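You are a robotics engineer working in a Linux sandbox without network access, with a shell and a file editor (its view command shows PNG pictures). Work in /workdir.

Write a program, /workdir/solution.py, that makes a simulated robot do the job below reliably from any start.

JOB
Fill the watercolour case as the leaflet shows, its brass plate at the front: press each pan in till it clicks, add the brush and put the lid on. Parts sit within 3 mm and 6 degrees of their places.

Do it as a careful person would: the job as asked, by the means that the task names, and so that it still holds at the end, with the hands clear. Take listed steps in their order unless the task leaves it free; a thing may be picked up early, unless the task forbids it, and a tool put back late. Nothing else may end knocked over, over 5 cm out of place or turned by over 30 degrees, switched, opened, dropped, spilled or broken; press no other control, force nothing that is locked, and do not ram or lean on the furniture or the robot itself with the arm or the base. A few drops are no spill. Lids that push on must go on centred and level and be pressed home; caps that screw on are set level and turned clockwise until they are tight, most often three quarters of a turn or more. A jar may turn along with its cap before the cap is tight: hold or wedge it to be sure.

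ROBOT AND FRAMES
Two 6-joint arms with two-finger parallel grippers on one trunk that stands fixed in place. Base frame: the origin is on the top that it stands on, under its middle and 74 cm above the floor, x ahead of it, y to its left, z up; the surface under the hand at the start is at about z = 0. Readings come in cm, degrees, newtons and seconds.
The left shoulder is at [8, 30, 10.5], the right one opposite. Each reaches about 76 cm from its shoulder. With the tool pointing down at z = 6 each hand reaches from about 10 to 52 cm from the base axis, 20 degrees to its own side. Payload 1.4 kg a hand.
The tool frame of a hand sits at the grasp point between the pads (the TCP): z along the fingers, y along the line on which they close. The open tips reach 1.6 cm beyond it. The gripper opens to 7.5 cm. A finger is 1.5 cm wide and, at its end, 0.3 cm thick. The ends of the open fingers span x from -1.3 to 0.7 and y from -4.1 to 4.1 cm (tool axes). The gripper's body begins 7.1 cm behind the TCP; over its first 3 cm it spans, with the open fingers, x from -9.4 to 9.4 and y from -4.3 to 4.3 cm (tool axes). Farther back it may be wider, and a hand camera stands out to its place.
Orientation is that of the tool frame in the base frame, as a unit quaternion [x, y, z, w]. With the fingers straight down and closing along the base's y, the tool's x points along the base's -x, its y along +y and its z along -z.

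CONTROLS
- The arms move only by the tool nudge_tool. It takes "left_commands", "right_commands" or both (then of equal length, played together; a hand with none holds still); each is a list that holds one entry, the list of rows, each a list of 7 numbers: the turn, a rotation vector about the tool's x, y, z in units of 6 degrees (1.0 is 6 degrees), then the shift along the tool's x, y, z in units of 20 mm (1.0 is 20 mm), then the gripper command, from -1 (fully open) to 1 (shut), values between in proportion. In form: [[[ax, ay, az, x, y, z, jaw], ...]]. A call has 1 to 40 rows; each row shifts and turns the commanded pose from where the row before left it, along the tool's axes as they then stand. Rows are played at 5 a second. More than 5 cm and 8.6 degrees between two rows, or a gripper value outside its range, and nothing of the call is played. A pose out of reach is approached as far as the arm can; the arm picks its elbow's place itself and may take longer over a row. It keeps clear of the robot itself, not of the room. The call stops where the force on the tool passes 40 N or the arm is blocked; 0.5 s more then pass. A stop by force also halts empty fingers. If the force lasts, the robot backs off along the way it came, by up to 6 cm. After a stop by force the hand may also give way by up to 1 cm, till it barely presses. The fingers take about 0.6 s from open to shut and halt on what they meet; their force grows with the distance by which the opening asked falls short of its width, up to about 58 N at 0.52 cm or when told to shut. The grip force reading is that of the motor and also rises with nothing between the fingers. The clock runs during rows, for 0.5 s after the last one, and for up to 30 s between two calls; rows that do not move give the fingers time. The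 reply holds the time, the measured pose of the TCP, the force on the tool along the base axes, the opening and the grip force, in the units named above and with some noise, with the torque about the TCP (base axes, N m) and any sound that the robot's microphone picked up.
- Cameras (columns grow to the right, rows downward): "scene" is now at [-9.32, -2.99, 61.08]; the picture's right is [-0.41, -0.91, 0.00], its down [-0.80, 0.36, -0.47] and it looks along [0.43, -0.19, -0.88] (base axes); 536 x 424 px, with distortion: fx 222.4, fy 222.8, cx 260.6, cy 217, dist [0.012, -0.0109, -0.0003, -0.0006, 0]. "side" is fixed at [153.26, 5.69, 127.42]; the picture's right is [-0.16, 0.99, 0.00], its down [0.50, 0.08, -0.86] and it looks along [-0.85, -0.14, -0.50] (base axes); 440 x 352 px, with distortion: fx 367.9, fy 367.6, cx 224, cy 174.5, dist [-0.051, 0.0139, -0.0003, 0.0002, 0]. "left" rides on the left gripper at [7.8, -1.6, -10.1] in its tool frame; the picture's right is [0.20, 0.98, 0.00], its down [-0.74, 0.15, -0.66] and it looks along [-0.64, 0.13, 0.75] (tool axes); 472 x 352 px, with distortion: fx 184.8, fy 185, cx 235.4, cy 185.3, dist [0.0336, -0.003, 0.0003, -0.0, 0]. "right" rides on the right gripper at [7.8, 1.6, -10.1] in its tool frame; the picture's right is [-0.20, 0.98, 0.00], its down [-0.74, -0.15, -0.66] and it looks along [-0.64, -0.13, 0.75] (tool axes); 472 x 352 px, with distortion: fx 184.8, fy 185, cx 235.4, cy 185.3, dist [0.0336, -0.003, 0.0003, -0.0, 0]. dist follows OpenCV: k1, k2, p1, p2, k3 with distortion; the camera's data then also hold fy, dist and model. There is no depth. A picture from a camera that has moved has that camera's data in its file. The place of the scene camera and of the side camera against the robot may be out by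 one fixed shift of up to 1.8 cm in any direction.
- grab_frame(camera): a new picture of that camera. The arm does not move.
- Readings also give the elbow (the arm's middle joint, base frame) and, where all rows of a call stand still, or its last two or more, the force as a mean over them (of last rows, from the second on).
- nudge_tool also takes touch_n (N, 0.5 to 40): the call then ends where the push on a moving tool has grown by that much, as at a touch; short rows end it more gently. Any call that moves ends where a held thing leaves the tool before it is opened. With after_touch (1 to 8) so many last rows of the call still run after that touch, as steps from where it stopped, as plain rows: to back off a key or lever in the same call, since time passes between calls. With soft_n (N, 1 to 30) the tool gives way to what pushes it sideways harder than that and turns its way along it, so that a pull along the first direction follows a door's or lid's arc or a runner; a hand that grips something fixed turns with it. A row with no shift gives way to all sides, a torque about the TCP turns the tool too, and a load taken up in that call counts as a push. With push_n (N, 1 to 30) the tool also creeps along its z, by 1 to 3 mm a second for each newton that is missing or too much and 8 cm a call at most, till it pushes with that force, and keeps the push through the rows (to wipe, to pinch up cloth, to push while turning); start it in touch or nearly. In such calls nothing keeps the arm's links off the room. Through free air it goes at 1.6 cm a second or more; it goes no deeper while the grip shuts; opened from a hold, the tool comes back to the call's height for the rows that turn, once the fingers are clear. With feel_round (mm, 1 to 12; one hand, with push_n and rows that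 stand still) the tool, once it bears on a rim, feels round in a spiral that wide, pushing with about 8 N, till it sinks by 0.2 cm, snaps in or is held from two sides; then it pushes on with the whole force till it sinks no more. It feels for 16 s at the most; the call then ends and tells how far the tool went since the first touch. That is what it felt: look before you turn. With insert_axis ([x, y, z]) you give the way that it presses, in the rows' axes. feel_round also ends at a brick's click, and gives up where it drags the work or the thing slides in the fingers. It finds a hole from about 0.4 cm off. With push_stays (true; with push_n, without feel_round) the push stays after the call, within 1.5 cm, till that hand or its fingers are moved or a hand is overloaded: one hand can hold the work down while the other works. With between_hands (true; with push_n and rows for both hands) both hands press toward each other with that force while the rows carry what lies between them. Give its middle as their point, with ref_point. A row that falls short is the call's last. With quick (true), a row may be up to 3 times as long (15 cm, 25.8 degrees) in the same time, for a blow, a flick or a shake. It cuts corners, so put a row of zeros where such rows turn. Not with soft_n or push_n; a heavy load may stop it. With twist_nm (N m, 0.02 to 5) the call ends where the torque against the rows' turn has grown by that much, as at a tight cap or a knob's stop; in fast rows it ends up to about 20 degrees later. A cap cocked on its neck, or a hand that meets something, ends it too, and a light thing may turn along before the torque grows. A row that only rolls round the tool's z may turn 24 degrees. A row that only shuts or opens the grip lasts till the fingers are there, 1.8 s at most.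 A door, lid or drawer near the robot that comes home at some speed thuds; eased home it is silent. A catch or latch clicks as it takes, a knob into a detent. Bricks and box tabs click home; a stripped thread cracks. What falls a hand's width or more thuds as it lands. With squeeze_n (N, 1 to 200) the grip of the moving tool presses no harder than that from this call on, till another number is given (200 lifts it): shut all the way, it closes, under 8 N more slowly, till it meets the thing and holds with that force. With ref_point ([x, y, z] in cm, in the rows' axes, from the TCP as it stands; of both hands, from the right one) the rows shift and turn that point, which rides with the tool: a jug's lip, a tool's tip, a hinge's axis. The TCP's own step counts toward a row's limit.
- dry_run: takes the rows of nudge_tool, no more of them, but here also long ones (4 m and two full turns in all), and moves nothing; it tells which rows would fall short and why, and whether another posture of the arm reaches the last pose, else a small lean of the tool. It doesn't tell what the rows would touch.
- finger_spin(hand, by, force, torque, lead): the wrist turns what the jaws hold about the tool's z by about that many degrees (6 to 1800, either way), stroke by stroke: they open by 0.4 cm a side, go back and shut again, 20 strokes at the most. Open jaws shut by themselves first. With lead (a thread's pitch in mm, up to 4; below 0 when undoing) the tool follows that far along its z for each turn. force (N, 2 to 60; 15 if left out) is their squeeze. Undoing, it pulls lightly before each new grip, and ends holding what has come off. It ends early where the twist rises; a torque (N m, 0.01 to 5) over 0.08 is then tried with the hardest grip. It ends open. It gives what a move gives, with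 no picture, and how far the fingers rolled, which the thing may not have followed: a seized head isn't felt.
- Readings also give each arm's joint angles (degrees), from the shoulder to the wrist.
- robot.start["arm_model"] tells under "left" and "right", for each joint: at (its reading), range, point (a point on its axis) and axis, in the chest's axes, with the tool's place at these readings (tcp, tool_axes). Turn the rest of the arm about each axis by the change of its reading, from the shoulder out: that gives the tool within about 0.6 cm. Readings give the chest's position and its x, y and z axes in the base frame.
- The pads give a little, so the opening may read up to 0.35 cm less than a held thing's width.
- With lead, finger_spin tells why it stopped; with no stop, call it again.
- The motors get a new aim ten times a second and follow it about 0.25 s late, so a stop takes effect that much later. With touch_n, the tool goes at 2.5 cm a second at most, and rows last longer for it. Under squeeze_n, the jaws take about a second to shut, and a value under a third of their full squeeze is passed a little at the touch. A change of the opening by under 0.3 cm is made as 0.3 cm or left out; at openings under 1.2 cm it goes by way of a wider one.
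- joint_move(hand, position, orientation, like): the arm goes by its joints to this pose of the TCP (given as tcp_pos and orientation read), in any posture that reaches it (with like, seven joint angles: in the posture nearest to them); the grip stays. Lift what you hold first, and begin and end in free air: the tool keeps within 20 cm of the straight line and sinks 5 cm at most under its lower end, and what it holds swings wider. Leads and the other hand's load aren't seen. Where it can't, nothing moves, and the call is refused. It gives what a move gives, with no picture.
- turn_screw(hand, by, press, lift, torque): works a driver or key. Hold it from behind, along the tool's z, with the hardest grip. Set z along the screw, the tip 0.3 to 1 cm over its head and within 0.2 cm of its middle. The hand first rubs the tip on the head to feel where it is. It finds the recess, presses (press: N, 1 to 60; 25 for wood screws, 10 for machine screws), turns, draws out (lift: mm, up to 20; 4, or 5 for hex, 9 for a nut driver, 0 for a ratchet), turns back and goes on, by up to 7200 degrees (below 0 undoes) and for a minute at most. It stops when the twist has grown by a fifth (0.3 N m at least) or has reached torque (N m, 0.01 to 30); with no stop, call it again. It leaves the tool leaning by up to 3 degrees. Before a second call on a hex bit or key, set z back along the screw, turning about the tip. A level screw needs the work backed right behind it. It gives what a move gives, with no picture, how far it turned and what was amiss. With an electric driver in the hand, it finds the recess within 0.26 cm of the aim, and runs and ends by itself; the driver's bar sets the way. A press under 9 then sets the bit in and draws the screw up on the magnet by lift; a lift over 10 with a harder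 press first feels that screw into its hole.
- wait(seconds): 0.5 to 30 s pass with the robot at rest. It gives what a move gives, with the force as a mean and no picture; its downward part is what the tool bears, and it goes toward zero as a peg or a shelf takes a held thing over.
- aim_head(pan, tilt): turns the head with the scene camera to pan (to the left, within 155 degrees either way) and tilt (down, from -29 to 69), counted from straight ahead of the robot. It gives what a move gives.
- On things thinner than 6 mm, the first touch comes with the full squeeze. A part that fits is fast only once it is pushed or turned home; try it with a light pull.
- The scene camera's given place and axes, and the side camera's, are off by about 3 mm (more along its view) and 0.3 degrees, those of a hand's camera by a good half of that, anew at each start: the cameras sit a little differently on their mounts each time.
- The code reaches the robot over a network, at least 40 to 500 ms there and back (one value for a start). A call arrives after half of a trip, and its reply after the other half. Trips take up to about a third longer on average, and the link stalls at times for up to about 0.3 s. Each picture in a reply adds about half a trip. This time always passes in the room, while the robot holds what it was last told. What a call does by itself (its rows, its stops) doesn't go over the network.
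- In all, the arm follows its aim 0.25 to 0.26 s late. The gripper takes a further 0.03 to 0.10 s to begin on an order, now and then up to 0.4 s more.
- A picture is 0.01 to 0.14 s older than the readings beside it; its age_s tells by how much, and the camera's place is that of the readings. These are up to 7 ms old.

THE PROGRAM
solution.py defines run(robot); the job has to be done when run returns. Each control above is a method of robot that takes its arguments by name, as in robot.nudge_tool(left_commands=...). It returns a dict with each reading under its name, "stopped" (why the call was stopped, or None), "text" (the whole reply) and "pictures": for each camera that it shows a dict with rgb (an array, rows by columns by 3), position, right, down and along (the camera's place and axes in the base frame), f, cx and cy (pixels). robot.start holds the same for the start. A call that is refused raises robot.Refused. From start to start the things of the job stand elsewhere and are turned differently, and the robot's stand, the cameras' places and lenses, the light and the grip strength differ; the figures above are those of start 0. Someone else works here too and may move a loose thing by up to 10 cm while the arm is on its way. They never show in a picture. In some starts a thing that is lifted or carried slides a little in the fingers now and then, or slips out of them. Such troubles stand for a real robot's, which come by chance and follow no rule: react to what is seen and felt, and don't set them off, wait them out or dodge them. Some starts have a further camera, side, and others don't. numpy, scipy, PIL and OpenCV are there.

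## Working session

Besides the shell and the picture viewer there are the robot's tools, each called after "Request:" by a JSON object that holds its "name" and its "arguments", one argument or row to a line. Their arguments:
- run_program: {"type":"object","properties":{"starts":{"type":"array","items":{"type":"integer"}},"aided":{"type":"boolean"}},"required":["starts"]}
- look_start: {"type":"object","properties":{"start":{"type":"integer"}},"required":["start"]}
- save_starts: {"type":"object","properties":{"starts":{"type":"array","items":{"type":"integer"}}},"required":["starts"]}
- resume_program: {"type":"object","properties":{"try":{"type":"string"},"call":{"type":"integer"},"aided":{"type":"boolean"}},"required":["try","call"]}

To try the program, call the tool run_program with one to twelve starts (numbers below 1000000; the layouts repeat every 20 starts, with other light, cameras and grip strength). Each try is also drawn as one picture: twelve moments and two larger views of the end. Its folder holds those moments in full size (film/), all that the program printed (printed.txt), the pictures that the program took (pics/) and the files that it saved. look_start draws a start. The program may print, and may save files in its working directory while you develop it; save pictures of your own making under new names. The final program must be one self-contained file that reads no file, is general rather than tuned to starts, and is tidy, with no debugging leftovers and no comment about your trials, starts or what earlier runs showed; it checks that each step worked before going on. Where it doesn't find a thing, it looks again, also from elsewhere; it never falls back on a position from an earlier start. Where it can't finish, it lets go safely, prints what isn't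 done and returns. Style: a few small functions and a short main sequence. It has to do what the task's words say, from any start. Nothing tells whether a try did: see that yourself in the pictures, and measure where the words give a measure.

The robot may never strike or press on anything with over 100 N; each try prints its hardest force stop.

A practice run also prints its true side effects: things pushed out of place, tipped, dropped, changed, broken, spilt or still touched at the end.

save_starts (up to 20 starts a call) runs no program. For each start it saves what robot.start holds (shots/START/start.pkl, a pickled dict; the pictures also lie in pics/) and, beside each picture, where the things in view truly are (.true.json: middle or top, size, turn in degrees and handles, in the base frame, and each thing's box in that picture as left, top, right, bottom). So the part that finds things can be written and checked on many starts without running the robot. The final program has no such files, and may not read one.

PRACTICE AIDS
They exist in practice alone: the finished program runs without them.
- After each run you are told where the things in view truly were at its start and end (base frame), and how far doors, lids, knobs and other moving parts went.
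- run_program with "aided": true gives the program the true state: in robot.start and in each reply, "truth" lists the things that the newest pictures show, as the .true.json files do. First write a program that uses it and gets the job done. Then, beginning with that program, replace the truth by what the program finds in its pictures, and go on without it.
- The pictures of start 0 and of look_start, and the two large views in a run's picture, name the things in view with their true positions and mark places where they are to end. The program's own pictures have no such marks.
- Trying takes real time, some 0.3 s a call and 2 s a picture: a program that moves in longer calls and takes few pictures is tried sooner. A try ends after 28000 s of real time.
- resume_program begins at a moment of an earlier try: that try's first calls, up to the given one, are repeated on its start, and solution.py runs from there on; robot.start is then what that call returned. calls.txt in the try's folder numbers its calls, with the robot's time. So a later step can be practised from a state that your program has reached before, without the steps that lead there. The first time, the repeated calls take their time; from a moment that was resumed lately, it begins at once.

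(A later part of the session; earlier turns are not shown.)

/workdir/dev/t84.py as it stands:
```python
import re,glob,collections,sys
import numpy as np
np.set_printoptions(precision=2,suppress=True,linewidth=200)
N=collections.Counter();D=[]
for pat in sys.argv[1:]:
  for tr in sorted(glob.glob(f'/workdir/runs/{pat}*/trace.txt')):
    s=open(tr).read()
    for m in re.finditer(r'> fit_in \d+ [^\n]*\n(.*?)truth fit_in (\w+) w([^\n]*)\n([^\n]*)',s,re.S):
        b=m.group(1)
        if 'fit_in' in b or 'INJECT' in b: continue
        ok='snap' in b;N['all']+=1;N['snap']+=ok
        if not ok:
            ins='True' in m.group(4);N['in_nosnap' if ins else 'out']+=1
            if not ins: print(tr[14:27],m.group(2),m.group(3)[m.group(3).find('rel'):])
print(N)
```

Request:
{"name": "run_program", "arguments": {
  "starts": [112,113,114,115,116,117,118,119],
  "aided": true
}}

```text
start 112: the program ran to its end; ended at 704 s after 474 calls; force stops 0; side effects: none; picture: runs/027_start112/film.png
truly, at the start (base frame, cm): watercolour case middle [28.8, -27.9, 1.9], turned 10.0 degrees; round watercolour brush middle [35.3, -67.1, 2.2], turned -83.0 degrees; clear case lid middle [33.7, -54.6, 2.7], turned 7.0 degrees; teal watercolour pan middle [24.9, 11.3, 1.9], turned -87.0 degrees; red watercolour pan middle [26.8, 5.2, 1.9], turned 25.0 degrees; black watercolour pan middle [25.5, -0.7, 1.9], turned -87.0 degrees; yellow watercolour pan middle [25.9, -6.7, 1.9], turned -87.0 degrees; brown watercolour pan middle [33.4, 11.7, 1.9], turned -87.0 degrees; blue watercolour pan middle [33.7, 5.8, 1.9], turned -87.0 degrees; white watercolour pan middle [34.0, -0.2, 1.9], turned -87.0 degrees; purple watercolour pan middle [34.4, -6.2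, 1.9], turned -87.0 degrees; orange watercolour pan middle [42.3, 13.9, 1.9], turned -96.0 degrees; grey watercolour pan middle [42.2, 6.2, 1.9], turned -87.0 degrees; green watercolour pan middle [42.5, 0.2, 1.9], turned -87.0 degrees; pink watercolour pan middle [42.8, -5.8, 1.9], turned -87.0 degrees; watercolour case leaflet middle [61.7, -23.5, 13.3], turned -88.0 degrees
truly, at the end (base frame, cm): watercolour case middle [31.0, -27.8, 1.9], turned -91.0 degrees; round watercolour brush middle [31.0, -27.8, 2.7], turned 179.0 degrees; clear case lid middle [31.1, -27.9, 5.0], turned 89.0 degrees; teal watercolour pan middle [27.4, -22.1, 2.2], turned -91.0 degrees; red watercolour pan middle [34.8, -29.8, 2.2], turned 89.0 degrees; black watercolour pan middle [27.1, -37.3, 2.2], turned -91.0 degrees; yellow watercolour pan middle [35.0, -22.2, 2.2], turned -91.0 degrees; brown watercolour pan middle [27.2, -29.7, 2.2], turned -91.0 degrees; blue watercolour pan middle [27.4, -18.3, 2.2], turned -91.0 degrees; white watercolour pan middle [35.0, -18.4, 2.2], turned -91.0 degrees; purple watercolour pan middle [34.7, -37.4, 2.2], turned -91.0 degrees; orange watercolour pan middle [34.9, -26.0, 2.2], turned -92.0 degrees; grey watercolour pan middle [27.1, -33.5, 2.2], turned -91.0 degrees; green watercolour pan middle [27.3, -25.9, 2.2], turned -91.0 degrees; pink watercolour pan middle [34.7, -33.6, 2.2], turned -91.0 degrees; lid rest board middle [34.1, -57.4, 1.1], turned -83.0 degrees
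Done: the pans are clicked in, the brush is in and the lid is on.

start 113: the program ran to its end; ended at 695 s after 477 calls; force stops 0; side effects: none; picture: runs/027_start113/film.png
truly, at the start (base frame, cm): watercolour case middle [27.5, -20.3, 1.9], turned -164.0 degrees; round watercolour brush middle [33.9, -57.1, 2.2], turned -90.0 degrees; clear case lid middle [33.8, -44.4, 2.7], turned 0.0 degrees; teal watercolour pan middle [27.0, 19.0, 1.9], turned -90.0 degrees; red watercolour pan middle [28.3, 12.8, 1.9], turned 66.0 degrees; black watercolour pan middle [26.9, 7.0, 1.9], turned -90.0 degrees; yellow watercolour pan middle [26.9, 1.0, 1.9], turned -90.0 degrees; brown watercolour pan middle [35.5, 19.0, 1.9], turned -90.0 degrees; blue watercolour pan middle [35.4, 13.0, 1.9], turned -90.0 degrees; white watercolour pan middle [35.4, 7.0, 1.9], turned -90.0 degrees; purple watercolour pan middle [35.4, 1.0, 1.9], turned -90.0 degrees; orange watercolour pan middle [44.0, 18.9, 1.9], turned -90.0 degrees; grey watercolour pan middle [43.9, 12.9, 1.9], turned -90.0 degrees; green watercolour pan middle [43.9, 6.9, 1.9], turned -90.0 degrees; pink watercolour pan middle [42.3, 1.7, 1.9], turned 7.0 degrees; watercolour case leaflet middle [59.6, -25.8, 13.3], turned -91.0 degrees
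truly, at the end (base frame, cm): watercolour case middle [26.8, -19.3, 1.9], turned -90.0 degrees; round watercolour brush middle [26.8, -19.2, 2.7], turned -180.0 degrees; clear case lid middle [26.9, -19.3, 5.0], turned 90.0 degrees; teal watercolour pan middle [23.0, -13.6, 2.2], turned -90.0 degrees; red watercolour pan middle [30.6, -21.1, 2.2], turned 90.0 degrees; black watercolour pan middle [23.0, -28.8, 2.2], turned -90.0 degrees; yellow watercolour pan middle [30.6, -13.5, 2.2], turned -90.0 degrees; brown watercolour pan middle [23.0, -21.2, 2.2], turned -90.0 degrees; blue watercolour pan middle [23.0, -9.8, 2.2], turned -90.0 degrees; white watercolour pan middle [30.6, -9.7, 2.2], turned -90.0 degrees; purple watercolour pan middle [30.6, -28.7, 2.2], turned -90.0 degrees; orange watercolour pan middle [30.6, -17.3, 2.2], turned -90.0 degrees; grey watercolour pan middle [23.0, -25.0, 2.2], turned -90.0 degrees; green watercolour pan middle [23.0, -17.4, 2.2], turned -90.0 degrees; pink watercolour pan middle [30.6, -24.9, 2.2], turned 90.0 degrees; lid rest board middle [33.8, -47.2, 1.1], turned -90.0 degrees
Done: the pans are clicked in, the brush is in and the lid is on.

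start 114: the program ran to its end; ended at 687 s after 437 calls; force stops 0; side effects: none; picture: runs/027_start114/film.png
truly, at the start (base frame, cm): watercolour case middle [25.7, -26.0, 1.9], turned -96.0 degrees; round watercolour brush middle [19.3, -64.0, 2.2], turned -94.0 degrees; clear case lid middle [20.2, -51.3, 2.7], turned -4.0 degrees; teal watercolour pan middle [16.0, 12.7, 1.9], turned -88.0 degrees; red watercolour pan middle [16.2, 6.7, 1.9], turned -88.0 degrees; black watercolour pan middle [16.4, 0.7, 1.9], turned -88.0 degrees; yellow watercolour pan middle [16.7, -5.3, 1.9], turned -88.0 degrees; brown watercolour pan middle [24.5, 13.0, 1.9], turned -88.0 degrees; blue watercolour pan middle [23.8, 6.2, 1.9], turned 1.0 degrees; white watercolour pan middle [24.9, 1.1, 1.9], turned -88.0 degrees; purple watercolour pan middle [25.2, -4.9, 1.9], turned -88.0 degrees; orange watercolour pan middle [32.9, 13.4, 1.9], turned -88.0 degrees; grey watercolour pan middle [33.2, 7.4, 1.9], turned -88.0 degrees; green watercolour pan middle [33.4, 1.4, 1.9], turned -88.0 degrees; pink watercolour pan middle [33.7, -4.6, 1.9], turned -88.0 degrees; watercolour case leaflet middle [51.4, -23.4, 13.3], turned -88.0 degrees
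truly, at the end (base frame, cm): watercolour case middle [28.2, -26.4, 1.9], turned -90.0 degrees; round watercolour brush middle [28.3, -26.4, 2.7], turned 180.0 degrees; clear case lid middle [28.4, -26.5, 5.0], turned 90.0 degrees; teal watercolour pan middle [24.5, -20.7, 2.2], turned -90.0 degrees; red watercolour pan middle [32.1, -28.3, 2.2], turned -90.0 degrees; black watercolour pan middle [24.4, -35.9, 2.2], turned -91.0 degrees; yellow watercolour pan middle [32.1, -20.7, 2.2], turned -90.0 degrees; brown watercolour pan middle [24.5, -28.3, 2.2], turned -90.0 degrees; blue watercolour pan middle [24.5, -16.9, 2.2], turned 90.0 degrees; white watercolour pan middle [32.1, -16.9, 2.2], turned -90.0 degrees; purple watercolour pan middle [32.0, -35.9, 2.2], turned -90.0 degrees; orange watercolour pan middle [32.1, -24.5, 2.2], turned 90.0 degrees; grey watercolour pan middle [24.5, -32.1, 2.2], turned -90.0 degrees; green watercolour pan middle [24.5, -24.5, 2.2], turned -90.0 degrees; pink watercolour pan middle [32.1, -32.1, 2.2], turned -90.0 degrees; lid rest board middle [20.0, -54.1, 1.1], turned -94.0 degrees
Done: the pans are clicked in, the brush is in and the lid is on.

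start 115: the program ran to its end; ended at 742 s after 477 calls; force stops 0; side effects: none; picture: runs/027_start115/film.png
truly, at the start (base frame, cm): watercolour case middle [30.0, -19.2, 1.9], turned -158.0 degrees; round watercolour brush middle [29.8, -58.9, 2.2], turned -105.0 degrees; clear case lid middle [33.0, -46.6, 2.7], turned -15.0 degrees; teal watercolour pan middle [25.1, 16.3, 1.9], turned -89.0 degrees; red watercolour pan middle [25.2, 10.3, 1.9], turned -89.0 degrees; black watercolour pan middle [25.4, 4.3, 1.9], turned -89.0 degrees; yellow watercolour pan middle [25.5, -1.7, 1.9], turned -89.0 degrees; brown watercolour pan middle [32.7, 18.5, 1.9], turned 155.0 degrees; blue watercolour pan middle [33.7, 10.5, 1.9], turned -89.0 degrees; white watercolour pan middle [33.9, 4.5, 1.9], turned -89.0 degrees; purple watercolour pan middle [34.0, -1.5, 1.9], turned -89.0 degrees; orange watercolour pan middle [42.1, 16.7, 1.9], turned -89.0 degrees; grey watercolour pan middle [42.2, 10.7, 1.9], turned -89.0 degrees; green watercolour pan middle [42.4, 4.7, 1.9], turned -89.0 degrees; pink watercolour pan middle [42.5, -1.3, 1.9], turned -89.0 degrees; watercolour case leaflet middle [60.7, -17.5, 13.3], turned -91.0 degrees
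truly, at the end (base frame, cm): watercolour case middle [28.7, -20.0, 1.9], turned -91.0 degrees; round watercolour brush middle [28.7, -20.0, 2.7], turned 179.0 degrees; clear case lid middle [28.7, -20.0, 5.0], turned 89.0 degrees; teal watercolour pan middle [25.0, -14.3, 2.2], turned 89.0 degrees; red watercolour pan middle [32.5, -22.0, 2.2], turned -91.0 degrees; black watercolour pan middle [24.8, -29.5, 2.2], turned -91.0 degrees; yellow watercolour pan middle [32.6, -14.4, 2.2], turned -91.0 degrees; brown watercolour pan middle [24.9, -21.9, 2.2], turned 89.0 degrees; blue watercolour pan middle [25.1, -10.5, 2.2], turned -91.0 degrees; white watercolour pan middle [32.7, -10.6, 2.2], turned -91.0 degrees; purple watercolour pan middle [32.4, -29.6, 2.2], turned -91.0 degrees; orange watercolour pan middle [32.6, -18.2, 2.2], turned -91.0 degrees; grey watercolour pan middle [24.9, -25.7, 2.2], turned -91.0 degrees; green watercolour pan middle [25.0, -18.1, 2.2], turned -91.0 degrees; pink watercolour pan middle [32.5, -25.8, 2.2], turned -91.0 degrees; lid rest board middle [32.3, -49.4, 1.1], turned -105.0 degrees
Mishap: stopped in row 5 (right hand): the held thing left the tool; the commanded pose is now the measured one.
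Done: the pans are clicked in, the brush is in and the lid is on.

start 116: the program ran to its end; ended at 878 s after 479 calls; force stops 0; side effects: none; picture: runs/027_start116/film.png
truly, at the start (base frame, cm): watercolour case middle [22.9, -20.1, 1.9], turned -98.0 degrees; round watercolour brush middle [18.3, -61.3, 2.2], turned -108.0 degrees; clear case lid middle [22.1, -49.2, 2.7], turned -18.0 degrees; teal watercolour pan middle [16.7, 19.5, 1.9], turned -97.0 degrees; red watercolour pan middle [16.0, 13.6, 1.9], turned -97.0 degrees; black watercolour pan middle [15.3, 7.6, 1.9], turned -97.0 degrees; yellow watercolour pan middle [15.4, 2.3, 1.9], turned 68.0 degrees; brown watercolour pan middle [25.1, 18.5, 1.9], turned -97.0 degrees; blue watercolour pan middle [24.4, 12.5, 1.9], turned -97.0 degrees; white watercolour pan middle [23.7, 6.6, 1.9], turned -97.0 degrees; purple watercolour pan middle [23.0, 0.6, 1.9], turned -97.0 degrees; orange watercolour pan middle [33.6, 17.5, 1.9], turned -97.0 degrees; grey watercolour pan middle [32.9, 11.5, 1.9], turned -97.0 degrees; green watercolour pan middle [32.1, 5.6, 1.9], turned -97.0 degrees; pink watercolour pan middle [31.4, -0.4, 1.9], turned -97.0 degrees; watercolour case leaflet middle [50.7, -20.0, 13.3], turned -90.0 degrees
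truly, at the end (base frame, cm): watercolour case middle [26.0, -21.1, 1.9], turned -75.0 degrees; round watercolour brush middle [26.1, -21.2, 2.7], turned -166.0 degrees; clear case lid middle [26.2, -21.2, 5.0], turned 105.0 degrees; teal watercolour pan middle [21.0, -16.6, 2.2], turned -75.0 degrees; red watercolour pan middle [30.3, -22.0, 2.2], turned -76.0 degrees; black watercolour pan middle [24.8, -31.3, 2.2], turned -76.0 degrees; yellow watercolour pan middle [28.4, -14.7, 2.2], turned 105.0 degrees; brown watercolour pan middle [22.9, -23.9, 2.2], turned -75.0 degrees; blue watercolour pan middle [20.1, -12.9, 2.2], turned -75.0 degrees; white watercolour pan middle [27.4, -11.0, 2.2], turned -75.0 degrees; purple watercolour pan middle [32.2, -29.4, 2.2], turned -76.0 degrees; orange watercolour pan middle [29.3, -18.3, 2.2], turned 105.0 degrees; grey watercolour pan middle [23.9, -27.6, 2.2], turned -76.0 degrees; green watercolour pan middle [22.0, -20.2, 2.2], turned -75.0 degrees; pink watercolour pan middle [31.2, -25.7, 2.2], turned -76.0 degrees; lid rest board middle [21.3, -51.9, 1.1], turned -108.0 degrees
Done: the pans are clicked in, the brush is in and the lid is on.

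start 117: the program ran to its end; ended at 895 s after 488 calls; force stops 0; side effects: none; picture: runs/027_start117/film.png
truly, at the start (base frame, cm): watercolour case middle [29.4, -26.9, 1.9], turned 178.0 degrees; round watercolour brush middle [31.0, -62.7, 2.2], turned -101.0 degrees; clear case lid middle [33.5, -50.3, 2.7], turned -11.0 degrees; teal watercolour pan middle [25.6, 13.1, 1.9], turned -90.0 degrees; red watercolour pan middle [25.7, 7.1, 1.9], turned -90.0 degrees; black watercolour pan middle [25.7, 1.1, 1.9], turned -90.0 degrees; yellow watercolour pan middle [26.9, -6.0, 1.9], turned 51.0 degrees; brown watercolour pan middle [34.1, 13.1, 1.9], turned -90.0 degrees; blue watercolour pan middle [34.2, 7.1, 1.9], turned -90.0 degrees; white watercolour pan middle [34.2, 1.1, 1.9], turned -90.0 degrees; purple watercolour pan middle [35.6, -4.6, 1.9], turned 94.0 degrees; orange watercolour pan middle [40.8, 14.5, 1.9], turned -96.0 degrees; grey watercolour pan middle [42.7, 7.2, 1.9], turned -90.0 degrees; green watercolour pan middle [42.7, 1.2, 1.9], turned -90.0 degrees; pink watercolour pan middle [42.7, -4.8, 1.9], turned -90.0 degrees; paint pan board middle [34.2, 4.1, 0.5], turned -90.0 degrees
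truly, at the end (base frame, cm): watercolour case middle [28.6, -23.9, 1.9], turned -90.0 degrees; round watercolour brush middle [28.7, -23.9, 2.7], turned -180.0 degrees; clear case lid middle [28.6, -23.8, 5.0], turned 90.0 degrees; teal watercolour pan middle [24.8, -18.2, 2.2], turned -90.0 degrees; red watercolour pan middle [32.5, -25.8, 2.2], turned -90.0 degrees; black watercolour pan middle [24.9, -33.4, 2.2], turned -90.0 degrees; yellow watercolour pan middle [32.4, -18.2, 2.2], turned 90.0 degrees; brown watercolour pan middle [24.9, -25.8, 2.2], turned -90.0 degrees; blue watercolour pan middle [24.8, -14.4, 2.2], turned -90.0 degrees; white watercolour pan middle [32.4, -14.4, 2.2], turned -90.0 degrees; purple watercolour pan middle [32.5, -33.4, 2.2], turned 90.0 degrees; orange watercolour pan middle [32.4, -22.0, 2.2], turned -90.0 degrees; grey watercolour pan middle [24.9, -29.6, 2.2], turned -90.0 degrees; green watercolour pan middle [24.8, -22.0, 2.2], turned -90.0 degrees; pink watercolour pan middle [32.5, -29.6, 2.2], turned -90.0 degrees; lid rest board middle [32.9, -53.0, 1.1], turned -101.0 degrees
Mishap: stopped in row 5 (right hand): the held thing left the tool; the commanded pose is now the measured one.
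Done: the pans are clicked in, the brush is in and the lid is on.

start 118: the program ran to its end; ended at 209 s after 80 calls; force stops 0; side effects: none; picture: runs/027_start118/film.png
truly, at the start (base frame, cm): watercolour case middle [29.1, -9.7, 1.9], turned -91.0 degrees; round watercolour brush middle [34.0, -48.2, 2.2], turned -84.0 degrees; clear case lid middle [32.7, -35.6, 2.7], turned 6.0 degrees; teal watercolour pan middle [26.1, 28.9, 1.9], turned -17.0 degrees; red watercolour pan middle [24.7, 23.0, 1.9], turned -88.0 degrees; black watercolour pan middle [24.9, 17.0, 1.9], turned -88.0 degrees; yellow watercolour pan middle [25.1, 11.0, 1.9], turned -88.0 degrees; brown watercolour pan middle [33.0, 29.3, 1.9], turned -88.0 degrees; blue watercolour pan middle [33.2, 23.3, 1.9], turned -88.0 degrees; white watercolour pan middle [33.4, 17.3, 1.9], turned -88.0 degrees; purple watercolour pan middle [33.6, 11.3, 1.9], turned -88.0 degrees; orange watercolour pan middle [41.5, 29.6, 1.9], turned -88.0 degrees; grey watercolour pan middle [41.7, 23.6, 1.9], turned -88.0 degrees; green watercolour pan middle [41.9, 17.6, 1.9], turned -88.0 degrees; pink watercolour pan middle [42.1, 11.6, 1.9], turned -88.0 degrees; paint pan board middle [33.3, 20.3, 0.5], turned -88.0 degrees
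truly, at the end (base frame, cm): watercolour case middle [29.1, -9.7, 1.9], turned -91.0 degrees; round watercolour brush middle [34.0, -48.2, 2.2], turned -84.0 degrees; clear case lid middle [32.7, -35.6, 2.7], turned 6.0 degrees; teal watercolour pan middle [26.1, 28.9, 1.9], turned -17.0 degrees; red watercolour pan middle [24.7, 23.0, 1.9], turned -88.0 degrees; black watercolour pan middle [24.9, 17.0, 1.9], turned -88.0 degrees; yellow watercolour pan middle [25.1, 11.0, 1.9], turned -88.0 degrees; brown watercolour pan middle [33.0, 29.3, 1.9], turned -88.0 degrees; blue watercolour pan middle [33.2, 23.3, 1.9], turned -88.0 degrees; white watercolour pan middle [33.4, 17.3, 1.9], turned -88.0 degrees; purple watercolour pan middle [33.6, 11.3, 1.9], turned -88.0 degrees; orange watercolour pan middle [41.5, 29.6, 1.9], turned -88.0 degrees; grey watercolour pan middle [41.7, 23.6, 1.9], turned -88.0 degrees; green watercolour pan middle [41.9, 17.6, 1.9], turned -88.0 degrees; pink watercolour pan middle [42.1, 11.6, 1.9], turned -88.0 degrees; paint pan board middle [33.3, 20.3, 0.5], turned -88.0 degrees
Mishap: the orange pan is not where it was.
Mishap: the orange pan is not where it was.
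Mishap: the orange pan is not where it was.
Mishap: the orange pan is out of reach.
Mishap: the orange pan is out of reach.
Mishap: the orange pan is out of reach.
Mishap: the orange pan is out of reach.
Mishap: the orange pan is out of reach.
Not done: the white pan, the yellow pan, the orange pan, the red pan, the pink pan, the purple pan, the blue pan, the teal pan, the green pan, the brown pan, the grey pan, the black pan, the brush, the lid, because the orange pan is out of reach.

start 119: the program ran to its end; ended at 844 s after 487 calls; force stops 0; side effects: none; picture: runs/027_start119/film.png
truly, at the start (base frame, cm): watercolour case middle [33.4, -20.2, 1.9], turned -79.0 degrees; round watercolour brush middle [29.2, -58.9, 2.2], turned -94.0 degrees; clear case lid middle [30.1, -46.3, 2.7], turned -4.0 degrees; teal watercolour pan middle [21.9, 20.6, 1.9], turned 71.0 degrees; red watercolour pan middle [24.6, 13.1, 1.9], turned -83.0 degrees; black watercolour pan middle [25.4, 7.1, 1.9], turned -83.0 degrees; yellow watercolour pan middle [26.1, 1.2, 1.9], turned -83.0 degrees; brown watercolour pan middle [32.4, 20.1, 1.9], turned -83.0 degrees; blue watercolour pan middle [33.1, 14.1, 1.9], turned -83.0 degrees; white watercolour pan middle [33.8, 8.2, 1.9], turned -83.0 degrees; purple watercolour pan middle [34.5, 2.2, 1.9], turned -83.0 degrees; orange watercolour pan middle [39.9, 22.1, 1.9], turned 84.0 degrees; grey watercolour pan middle [41.5, 15.1, 1.9], turned -83.0 degrees; green watercolour pan middle [42.2, 9.2, 1.9], turned -83.0 degrees; pink watercolour pan middle [43.0, 3.2, 1.9], turned -83.0 degrees; paint pan board middle [33.4, 11.1, 0.5], turned -83.0 degrees
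truly, at the end (base frame, cm): watercolour case middle [33.4, -20.2, 1.9], turned -79.0 degrees; round watercolour brush middle [33.5, -20.1, 2.7], turned -170.0 degrees; clear case lid middle [33.5, -20.3, 5.0], turned 101.0 degrees; teal watercolour pan middle [28.7, -15.3, 2.2], turned 101.0 degrees; red watercolour pan middle [37.5, -21.4, 2.2], turned -79.0 degrees; black watercolour pan middle [31.4, -30.2, 2.2], turned -80.0 degrees; yellow watercolour pan middle [36.1, -13.9, 2.2], turned -79.0 degrees; brown watercolour pan middle [30.1, -22.8, 2.2], turned -79.0 degrees; blue watercolour pan middle [28.0, -11.6, 2.2], turned -79.0 degrees; white watercolour pan middle [35.4, -10.2, 2.2], turned -79.0 degrees; purple watercolour pan middle [38.9, -28.8, 2.2], turned -80.0 degrees; orange watercolour pan middle [36.8, -17.6, 2.2], turned 100.0 degrees; grey watercolour pan middle [30.7, -26.5, 2.2], turned -80.0 degrees; green watercolour pan middle [29.4, -19.0, 2.2], turned -79.0 degrees; pink watercolour pan middle [38.2, -25.1, 2.2], turned -80.0 degrees; lid rest board middle [29.9, -49.1, 1.1], turned -94.0 degrees
Done: the pans are clicked in, the brush is in and the lid is on.
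```

```bash
cd /workdir && python dev/t84.py 027; grep "^  # truth add_pan\|TROUBLE add" runs/027*/trace.txt | cut -c9-150
```

```text
Counter({'all': 84, 'snap': 77, 'in_nosnap': 7})
_start115/trace.txt:  # TROUBLE add_lid stopped in row 5 (right hand): the held thing left the tool; the commanded pose is now the measured on
_start117/trace.txt:  # TROUBLE add_lid stopped in row 5 (right hand): the held thing left the tool; the commanded pose is now the measured on
_start118/trace.txt:  # TROUBLE add_pan the orange pan is not where it was
_start118/trace.txt:  # truth add_pan orange w ([41.5, 29.6, 1.9], -88.0, 0) rel (array([-39.51,  11.71,   1.9 ]), 3.0, 0)
_start118/trace.txt:  # TROUBLE add_pan the orange pan is not where it was
_start118/trace.txt:  # truth add_pan orange w ([41.5, 29.6, 1.9], -88.0, 0) rel (array([-39.51,  11.71,   1.9 ]), 3.0, 0)
_start118/trace.txt:  # TROUBLE add_pan the orange pan is not where it was
_start118/trace.txt:  # truth add_pan orange w ([41.5, 29.6, 1.9], -88.0, 0) rel (array([-39.51,  11.71,   1.9 ]), 3.0, 0)
_start118/trace.txt:  # TROUBLE add_pan the orange pan is out of reach
_start118/trace.txt:  # truth add_pan orange w ([41.5, 29.6, 1.9], -88.0, 0) rel (array([-39.51,  11.71,   1.9 ]), 3.0, 0)
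_start118/trace.txt:  # TROUBLE add_pan the orange pan is out of reach
_start118/trace.txt:  # truth add_pan orange w ([41.5, 29.6, 1.9], -88.0, 0) rel (array([-39.51,  11.71,   1.9 ]), 3.0, 0)
_start118/trace.txt:  # TROUBLE add_pan the orange pan is out of reach
_start118/trace.txt:  # truth add_pan orange w ([41.5, 29.6, 1.9], -88.0, 0) rel (array([-39.51,  11.71,   1.9 ]), 3.0, 0)
_start118/trace.txt:  # TROUBLE add_pan the orange pan is out of reach
_start118/trace.txt:  # truth add_pan orange w ([41.5, 29.6, 1.9], -88.0, 0) rel (array([-39.51,  11.71,   1.9 ]), 3.0, 0)
_start118/trace.txt:  # TROUBLE add_pan the orange pan is out of reach
_start118/trace.txt:  # truth add_pan orange w ([41.5, 29.6, 1.9], -88.0, 0) rel (array([-39.51,  11.71,   1.9 ]), 3.0, 0)
```

```bash
cd /workdir && grep -v "miss\|fit 4 q0.[0-3]" runs/027_start118/trace.txt | cut -c1-165 | sed -n 14,100p; ls runs/027_start118/pics | head -30
```

```text
  # find_lid [20.53 -16.57 0.68 | 88.7 t0.7]
10 t24.5 right n12  p[26.2, -25.49, 12.16] F[3.0, -0.6, 1.1] g7.5 
  # look 11 right [26.54 -25.17 11.62 | -166.5 t179.4] off [-0.68 -1.44  2.11 -3.18 -1.91 -0.84]
  # find_brush [33.45 -48.20 2.37 | 5.9 t0.3]
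12 t27.9 right n12  p[25.5, -52.09, 11.29] F[-2.1, 3.0, -1.1] g7.5 
  # find_case [29.86 -10.09 0.03 | -90.8 t0.4]
# > add_pan 13 orange
  # find_case [29.84 -10.08 0.06 | -90.8 t0.5]
15 t36.5 right n17  p[29.46, -10.18, 12.1] F[-2.2, -2.5, -2.1] g7.5 
  # look 16 right [29.73 -9.77 11.83 | -139.8 t179.4] off [-0.68 -1.44  2.11 -3.18 -1.91 -0.84]
  # fit 4 q0.65 [29.86 -2.24 2.22 | -2.3 t173.7] d [ 0.79  6.2   2.23  0.36 -0.85  1.08]
  # fit 4 q0.79 [29.78 -2.12 2.26 | -1.8 t173.1] d [-0.04  0.65 -0.54 -0.08 -0.11 -0.05]
  # fit 4 q0.66 [29.66 -9.27 2.08 | -1.7 t174.7] d [ 0.26  5.25  1.66  0.48 -1.15  1.22]
  # fit 4 q0.77 [29.52 -9.34 2.32 | -1.8 t171.7] d [ 0.03  3.    0.08 -0.12  0.08 -0.25]
  # fit 4 q0.62 [29.14 -18.02 2.78 | -1.4 t179.4] d [ 0.44 -0.41  1.4  -0.03  0.27  0.52]
  # fit 4 q0.51 [29.52 -18.39 1.78 | -1.5 t176.7] d [0.07 3.66 0.09 0.39 0.37 0.99]
17 t40.7 right n14  p[29.7, -10.64, 11.72] F[2.5, 2.3, 1.1] g7.5 
  # look 18 right [29.94 -10.30 11.59 | 149.9 t179.4] off [-0.68 -1.44  2.11 -3.18 -1.91 -0.84]
  # fit 4 q0.68 [29.91 -1.94 2.38 | -2.0 t175.6] d [ 0.28  2.49 -0.08 -0.13 -0.16 -0.28]
  # fit 4 q0.56 [29.78 -9.22 2.00 | -2.5 t176.3] d [ 0.07  3.69  2.46  0.61 -0.53  1.3 ]
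  # fit 4 q0.56 [29.67 -9.20 2.26 | -2.4 t175.7] d [-0.02  0.61 -0.01 -0.1  -0.02 -0.27]
  # fit 4 q0.69 [28.96 -15.86 3.47 | -1.9 t179.5] d [ 0.19  0.5   1.91 -0.21  0.44 -0.17]
  # fit 4 q0.55 [29.12 -15.68 3.06 | -2.0 t179.3] d [ 0.27  0.03  0.1   0.16 -0.19  0.42]
  # fit 4 q0.56 [35.72 -4.62 2.64 | -3.7 t175.3] d [-1.05  4.54 -6.21  0.52 -0.22  0.66]
  # fit 4 q0.53 [35.73 -4.60 2.58 | -2.9 t172.8] d [ 0.67  2.7  -0.83 -0.   -0.02  0.07]
19 t46.7 right n23  p[29.73, -10.48, 12.02] F[-1.0, -2.4, -0.3] g7.5 
  # look 20 right [29.94 -10.03 11.64 | -70.4 t179.8] off [-0.68 -1.44  2.11 -3.18 -1.91 -0.84]
  # fit 4 q0.70 [30.26 -2.80 3.02 | -2.0 t179.3] d [ 0.35  0.65  1.98  0.08 -0.61  0.28]
  # fit 4 q0.72 [30.29 -2.03 3.05 | -2.2 t179.0] d [ 0.62 -0.95  0.26  0.   -0.77 -0.02]
  # fit 4 q0.43 [30.04 -10.15 3.13 | -1.9 t178.3] d [ 0.63 -1.53 11.87 -0.03 -0.62  0.17]
  # fit 4 q0.70 [30.03 -10.09 3.04 | -1.9 t177.1] d [ 0.12 -1.29  0.07 -0.   -0.05  0.08]
  # fit 4 q0.66 [29.79 -17.54 3.06 | -1.8 t179.8] d [ 0.11 -0.16  1.8  -0.05 -0.54  0.24]
  # fit 4 q0.68 [29.79 -17.52 3.05 | -1.8 t179.8] d [ 0.08  0.08  0.01 -0.   -0.01  0.01]
  # fit 4 q0.47 [35.49 -9.06 3.26 | -4.7 t179.7] d [ 0.18  0.23  4.66 -0.01 -0.02  0.04]
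  # > bring_pan_near 20 orange
    # > drag_pan 20 orange [-0.80 0.00 -0.29 | 180.0 t30.0]
      # > approach_pan 20 orange [-0.80 0.00 -0.29 | 180.0 t30.0] 2
21 t52.7 right n22  p[25.53, -51.51, 10.57] F[-0.8, 2.1, -2.3] g7.5 
22 t56.1 left n14  p[29.58, -1.86, 6.78] F[0.1, -0.3, -0.1] g1.99 
        # look 23 left [29.62 -1.86 6.75 | 177.1 t150.7] off [0. 0. 0. 0. 0. 0.]
        # TROUBLE approach_pan the orange pan is not where it was
      # TROUBLE drag_pan the orange pan is not where it was
    # TROUBLE bring_pan_near the orange pan is not where it was
    # truth bring_pan_near orange w ([41.5, 29.6, 1.9], -88.0, 0) rel (array([-39.51,  11.71,   1.9 ]), 3.0, 0)
  # TROUBLE add_pan the orange pan is not where it was
  # truth add_pan orange w ([41.5, 29.6, 1.9], -88.0, 0) rel (array([-39.51,  11.71,   1.9 ]), 3.0, 0)
# > let_go 23
# > add_pan 23 orange
24 t57.8 left n4  p[29.73, -1.93, 8.11] F[0.4, 1.4, -1.9] g1.99 
25 t61.2 left n14  p[39.48, 29.39, 11.82] F[-3.3, 0.0, -1.7] g1.99 
  # find_case [29.84 -10.08 0.05 | -90.8 t0.5]
27 t68.2 right n21  p[30.16, -2.78, 11.75] F[-2.1, -3.6, -2.1] g7.5 
  # look 28 right [30.47 -2.36 11.63 | -130.7 t177.4] off [-0.68 -1.44  2.11 -3.18 -1.91 -0.84]
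  # fit 4 q0.71 [29.72 -2.08 2.99 | -1.8 t177.6] d [0.05 2.41 1.79 0.1  0.38 0.31]
  # fit 4 q0.49 [29.71 -2.12 2.98 | -1.8 t176.5] d [ 0.15  1.05  0.03 -0.01  0.04  0.  ]
  # fit 4 q0.78 [29.67 -10.91 2.47 | -2.0 t178.5] d [ 0.07 -1.54  1.98  0.38  0.88  0.83]
  # fit 4 q0.66 [29.69 -10.95 2.43 | -2.1 t177.6] d [-0.1  -0.88  0.17  0.02  0.04  0.04]
29 t72.4 right n14  p[30.01, -2.53, 11.35] F[1.5, 1.6, 0.6] g7.5 
  # look 30 right [30.30 -2.17 11.38 | 158.9 t179.1] off [-0.68 -1.44  2.11 -3.18 -1.91 -0.84]
  # fit 4 q0.51 [30.06 -2.06 2.14 | -2.1 t179.2] d [0.32 0.71 2.13 0.44 0.36 1.16]
  # fit 4 q0.60 [29.93 -2.10 2.42 | -2.2 t178.4] d [-0.    0.9   0.05 -0.13  0.04 -0.27]
  # fit 4 q0.67 [29.62 -10.26 2.42 | -2.5 t174.7] d [-0.66  5.22  2.5   0.33  0.9   0.88]
  # fit 4 q0.59 [29.53 -10.18 2.49 | -2.7 t173.3] d [-0.29  1.44  0.26 -0.08 -0.08 -0.08]
  # fit 4 q0.46 [29.17 -17.35 2.63 | -2.6 t171.3] d [-0.46  1.88  0.52 -0.01  0.07  0.06]
31 t78.6 right n24  p[30.41, -2.2, 12.11] F[-0.4, -3.0, -2.8] g7.5 
  # look 32 right [30.66 -1.71 11.91 | -61.2 t178.8] off [-0.68 -1.44  2.11 -3.18 -1.91 -0.84]
  # fit 4 q0.76 [22.24 -8.99 2.18 | 89.3 t89.1] d [-2.93 -1.09 -7.95  0.17 -0.27 -0.31]
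  # fit 4 q0.71 [22.25 -8.99 2.21 | 93.0 t88.6] d [-0.24 -0.53 -0.01 -0.02 -0.01 -0.01]
  # fit 4 q0.54 [30.34 -3.04 3.14 | -1.9 t175.4] d [ 0.07 -4.56  1.88  0.05  0.34  0.16]
  # fit 4 q0.58 [30.33 -3.18 3.12 | -1.9 t175.5] d [ 0.13  0.02  0.02 -0.    0.14  0.02]
  # fit 4 q0.49 [30.11 -10.37 3.21 | -1.7 t178.0] d [-0.25 -2.01  1.71 -0.18  0.01  0.09]
  # fit 4 q0.50 [30.10 -10.36 3.16 | -1.8 t176.7] d [-0.12 -1.25  0.07 -0.   -0.01  0.06]
  # fit 4 q0.48 [36.43 -4.66 2.58 | -2.6 t178.2] d [-0.5   1.71 -7.37  0.41 -0.45  0.72]
  # fit 4 q0.51 [36.45 -4.64 2.50 | -2.4 t178.5] d [-0.   -0.3  -0.23  0.02 -0.02  0.08]
  # > bring_pan_near 32 orange
    # > drag_pan 32 orange [-1.39 0.00 1.90 | -0.0 t120.0]
      # > approach_pan 32 orange [-1.39 0.00 1.90 | -0.0 t120.0] 2
33 t84.8 right n23  p[20.47, -9.5, 7.63] F[0.0, 0.2, 1.3] g1.98 
        # look 34 right [20.38 -9.14 7.30 | 169.3 t150.6] off [-0.68 -1.44  2.11 -3.18 -1.91 -0.84]
        # TROUBLE approach_pan the orange pan is not where it was
      # TROUBLE drag_pan the orange pan is not where it was
    # TROUBLE bring_pan_near the orange pan is not where it was
    # truth bring_pan_near orange w ([41.5, 29.6, 1.9], -88.0, 0) rel (array([-39.51,  11.71,   1.9 ]), 3.0, 0)
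  # TROUBLE add_pan the orange pan is not where it was
  # truth add_pan orange w ([41.5, 29.6, 1.9], -88.0, 0) rel (array([-39.51,  11.71,   1.9 ]), 3.0, 0)
# > let_go 34
# > add_pan 34 orange
000_left.json
000_left.png
000_right.json
000_right.png
000_scene.json
000_scene.png
000_side.json
000_side.png
002_scene.json
002_scene.png
005_right.json
005_right.png
007_right.json
007_right.png
010_scene.json
010_scene.png
011_scene.json
011_scene.png
013_right.json
013_right.png
016_scene.json
016_scene.png
017_scene.json
017_scene.png
020_right.json
020_right.png
022_right.json
022_right.png
025_right.json
025_right.png
```

View /workdir/runs/027_start118/film.png

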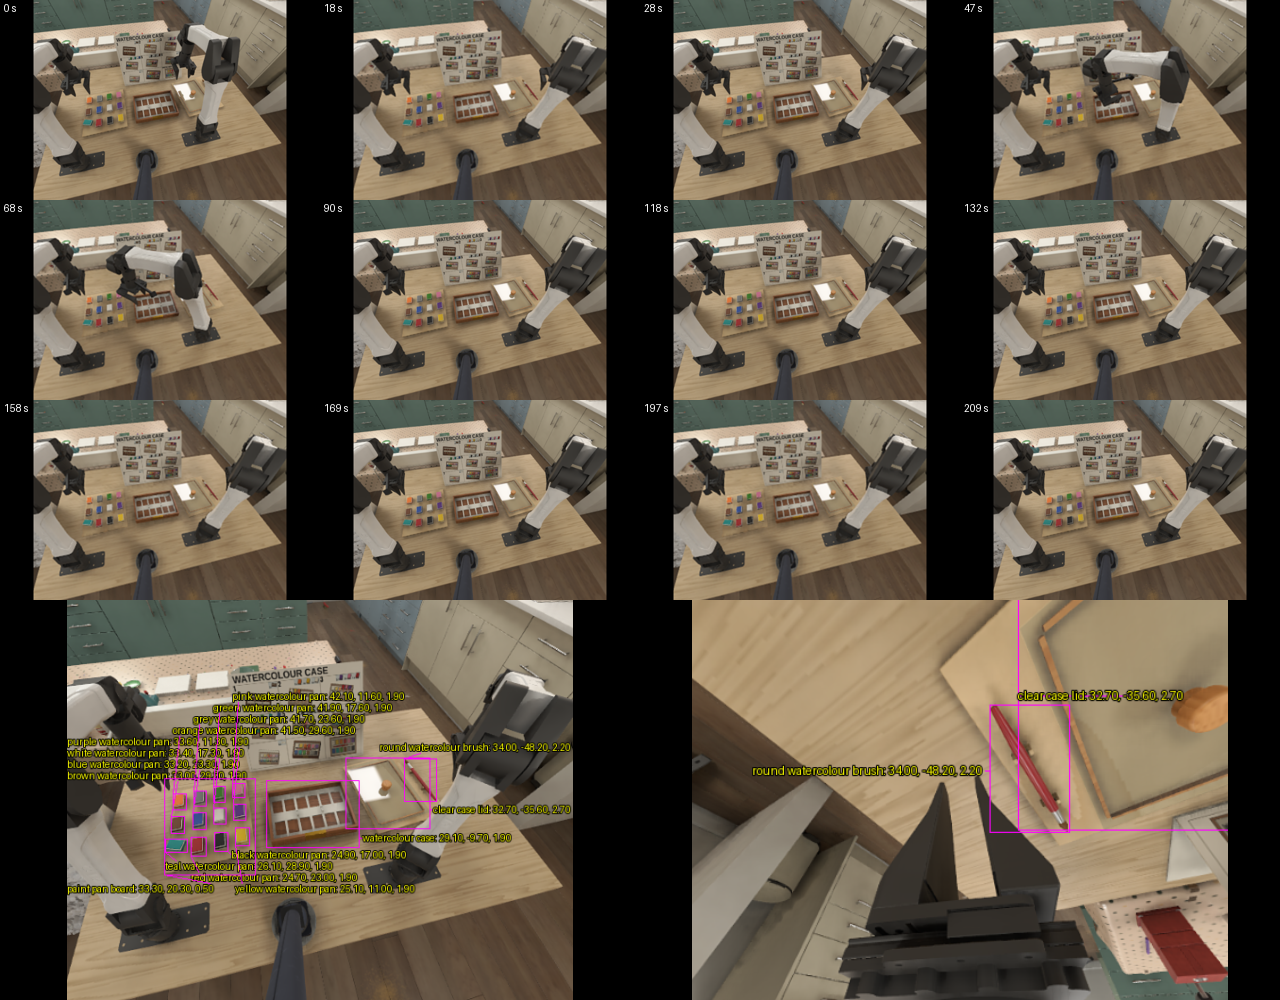

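```bash
cd /workdir && wc -l src/*.py && cat src/a_geo.py src/b_mod.py
```

```text
   83 src/a_geo.py
   80 src/b_mod.py
  175 src/b_vis.py
   83 src/b_w_find.py
  277 src/c_arm.py
  630 src/d_job.py
 1328 total
"""Fills the watercolour case as its leaflet shows: twelve pans, then the brush, then the lid.

Things are modelled as coloured boxes. The head camera finds them roughly; the hand cameras fit
the models to their edges, which also tells how far the arm's readings are out. Lengths are in cm,
angles in degrees, and a pose is a 4 x 4 matrix.
"""
import itertools
from contextlib import suppress
from functools import partial

import cv2
import numpy as np
from numpy.linalg import inv, norm
from scipy import ndimage
from scipy.optimize import least_squares
from scipy.spatial.transform import Rotation


class Trouble(Exception):
    """A step did not work."""


# ---------------------------------------------------------------- poses

def pose(position=(0, 0, 0), rotation=np.eye(3)):
    matrix = np.eye(4)
    matrix[:3, :3], matrix[:3, 3] = rotation, position
    return matrix


def shift(x=0, y=0, z=0):
    return pose((x, y, z))


def turn(axes, angles):
    return pose(rotation=Rotation.from_euler(axes, angles, degrees=True).as_matrix())


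def flat(x, y, z, yaw):
    return shift(x, y, z) @ turn("Z", yaw)


def twist(change):
    return pose(change[3:], Rotation.from_rotvec(change[:3], degrees=True).as_matrix())


def untwist(matrix):
    return np.r_[Rotation.from_matrix(matrix[:3, :3]).as_rotvec(degrees=True), matrix[:3, 3]]


def apply(matrix, points):
    return np.asarray(points, float) @ matrix[:3, :3].T + matrix[:3, 3]


def yaw_of(matrix):
    return np.degrees(np.arctan2(matrix[1, 0], matrix[0, 0]))


def tilt_of(matrix):
    return np.degrees(np.arccos(np.clip(matrix[2, 2], -1, 1)))


def level(matrix):
    return flat(*matrix[:3, 3], yaw_of(matrix))


def settled(matrix):
    """The pose of a thing that lies flat, unless it clearly leans."""
    return level(matrix) if tilt_of(matrix) < 6 else matrix


def toppled(matrix):
    return tilt_of(matrix) > 45


def wrap(angle):
    return (angle + 180) % 360 - 180


def apart(a, b):
    return norm(a[:2, 3] - b[:2, 3])


# ---------------------------------------------------------------- what the things look like

TABLE, WOOD, BEECH, DARK = (185, 158, 120), (135, 85, 55), (200, 125, 65), (60, 60, 60)
STEEL, DULL, PLASTIC, LIT_PLASTIC = (190, 188, 183), (110, 108, 105), (191, 185, 174), (225, 220, 208)
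LACQUER, HAIR = (155, 42, 45), (110, 70, 35)
PAINTS = {"white": (245, 236, 216), "yellow": (246, 203, 55), "orange": (237, 120, 48), "red": (189, 46, 46),
          "pink": (255, 152, 180), "purple": (122, 80, 158), "blue": (56, 85, 156), "teal": (48, 151, 139),
          "green": (85, 160, 60), "brown": (117, 73, 48), "grey": (138, 135, 127), "black": (50, 48, 46)}
PAN_WIDTH, PAN_LENGTH, PAN_HEIGHT = 3.0, 4.4, 1.9
PAN_MIDDLE = shift(z=PAN_HEIGHT / 2)
FLOOR, PLATE, CRADLE, WALL = 1.2, 1.7, 2.65, 3.8   # heights in the case; the brush's axis lies at CRADLE
PITCH = 3.8      # between the pockets of a row, and from the middle to each row
LIP = .5         # the lid reaches this far down into the case
BOARD, RESTS = .9, 2.2   # heights of the boards that the parts lie on, and of the brush's axis


def block(x, y, z, colour):
    return np.array(list(itertools.product(x, y, z)), float), colour


def both(half):
    return -half, half


def placed(where, solids):
    return [(apply(where, corners), colour) for corners, colour in solids]


def frame(x, y, thickness, height, colour):
    return [solid for s in (-1, 1) for solid in (block(both(x), ((y - thickness) * s, y * s), (0, height), colour),
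                                                 block(((x - thickness) * s, x * s), both(y), (0, height), colour))]


def pan_model(colour, lying=False):
    """While a pan stands upright, its foot and the sides of its rim are in shadow and barely show."""
    foot, rim, plastic = (.04, 1.55, LIT_PLASTIC) if lying else (.15, 1.73, PLASTIC)
    paint = tuple(.85 * value for value in PAINTS[colour])   # in the hand's shade
    layers = (foot, (0, .8), plastic), (0, (.8, rim), paint), (0, (rim, 1.75), plastic), (.15, (1.75, PAN_HEIGHT), paint)
    return [block(both(PAN_WIDTH / 2 - inset), both(PAN_LENGTH / 2 - inset), *layer) for inset, *layer in layers]


def pocket(colour):
    """Where the leaflet puts a pan. The case's x runs along it and its y to the back, away from the brass plate."""
    row, column = divmod(list(PAINTS).index(colour), 6)
    return shift((column - 2.5) * PITCH, PITCH * (1 - 2 * row), FLOOR)


def case_model(seated=(), shaded=False):
    sheet, x, y = (FLOOR + .1, PLATE), 1.54, 2.24
    steel = DULL if shaded or len(seated) == len(PAINTS) else STEEL   # pans, lid and hand shade it
    solids = frame(12.5, 8.8, .78, WALL, WOOD)
    solids += [block(both(12.5), both(8.8), (0, sheet[0]), WOOD), block(both(11.7), both(PITCH - y), sheet, steel)]
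    solids += [block((i * PITCH - PITCH / 2 + x, i * PITCH + PITCH / 2 - x), both(8), sheet, steel) for i in range(-2, 3)]
    for s in (-1, 1):
        solids += [block(both(11.72), ((PITCH + y) * s, 8.02 * s), sheet, steel),
                   block(((2.5 * PITCH + x) * s, 11.72 * s), both(8.02), sheet, steel)]
    return solids + [solid for colour in seated for solid in placed(pocket(colour), pan_model(colour)[1:])]


def lid_model():
    """What shows of the clear lid: its lip and its knob."""
    knob = [block(both(r), both(.414 * r), z, BEECH) for r, z in ((1, (.8, 2.05)), (1.4, (2.05, 3.5)))]
    return frame(11.65, 7.92, .42, LIP, BEECH) + [solid for k in range(4) for solid in placed(turn("Z", 45 * k), knob)]


def brush_model():
    """x points to the bristles."""
    radii = [(-9.59, .31), (-2.39, .55), (4.57, .5), (7.08, .36), (7.79, .45), (9.31, .05)]
    return [(np.array([(x, i * r, j * r * .4) for x, r in ends for i in (-1, 1) for j in (-1, 1)]), colour)
            for *ends, colour in zip(radii, radii[1:], (LACQUER, LACQUER, STEEL, HAIR, HAIR))]


def finger_model(gap):
    """The two fingertips, then the two roots, in the tool frame."""
    levels = [(1.47, -.48, .67, .26), (-1.6, -3.0, .71, .78), (-6.8, -5.2, 2.1, 2.0)]  # z, least x, most x, thickness
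    return [(np.array([(level[i], side * (gap / 2 + j * level[3]), level[0])
                       for i in (1, 2) for j in (0, 1) for level in levels[k:k + 2]]), DARK)
            for k in (0, 1) for side in (-1, 1)]
```

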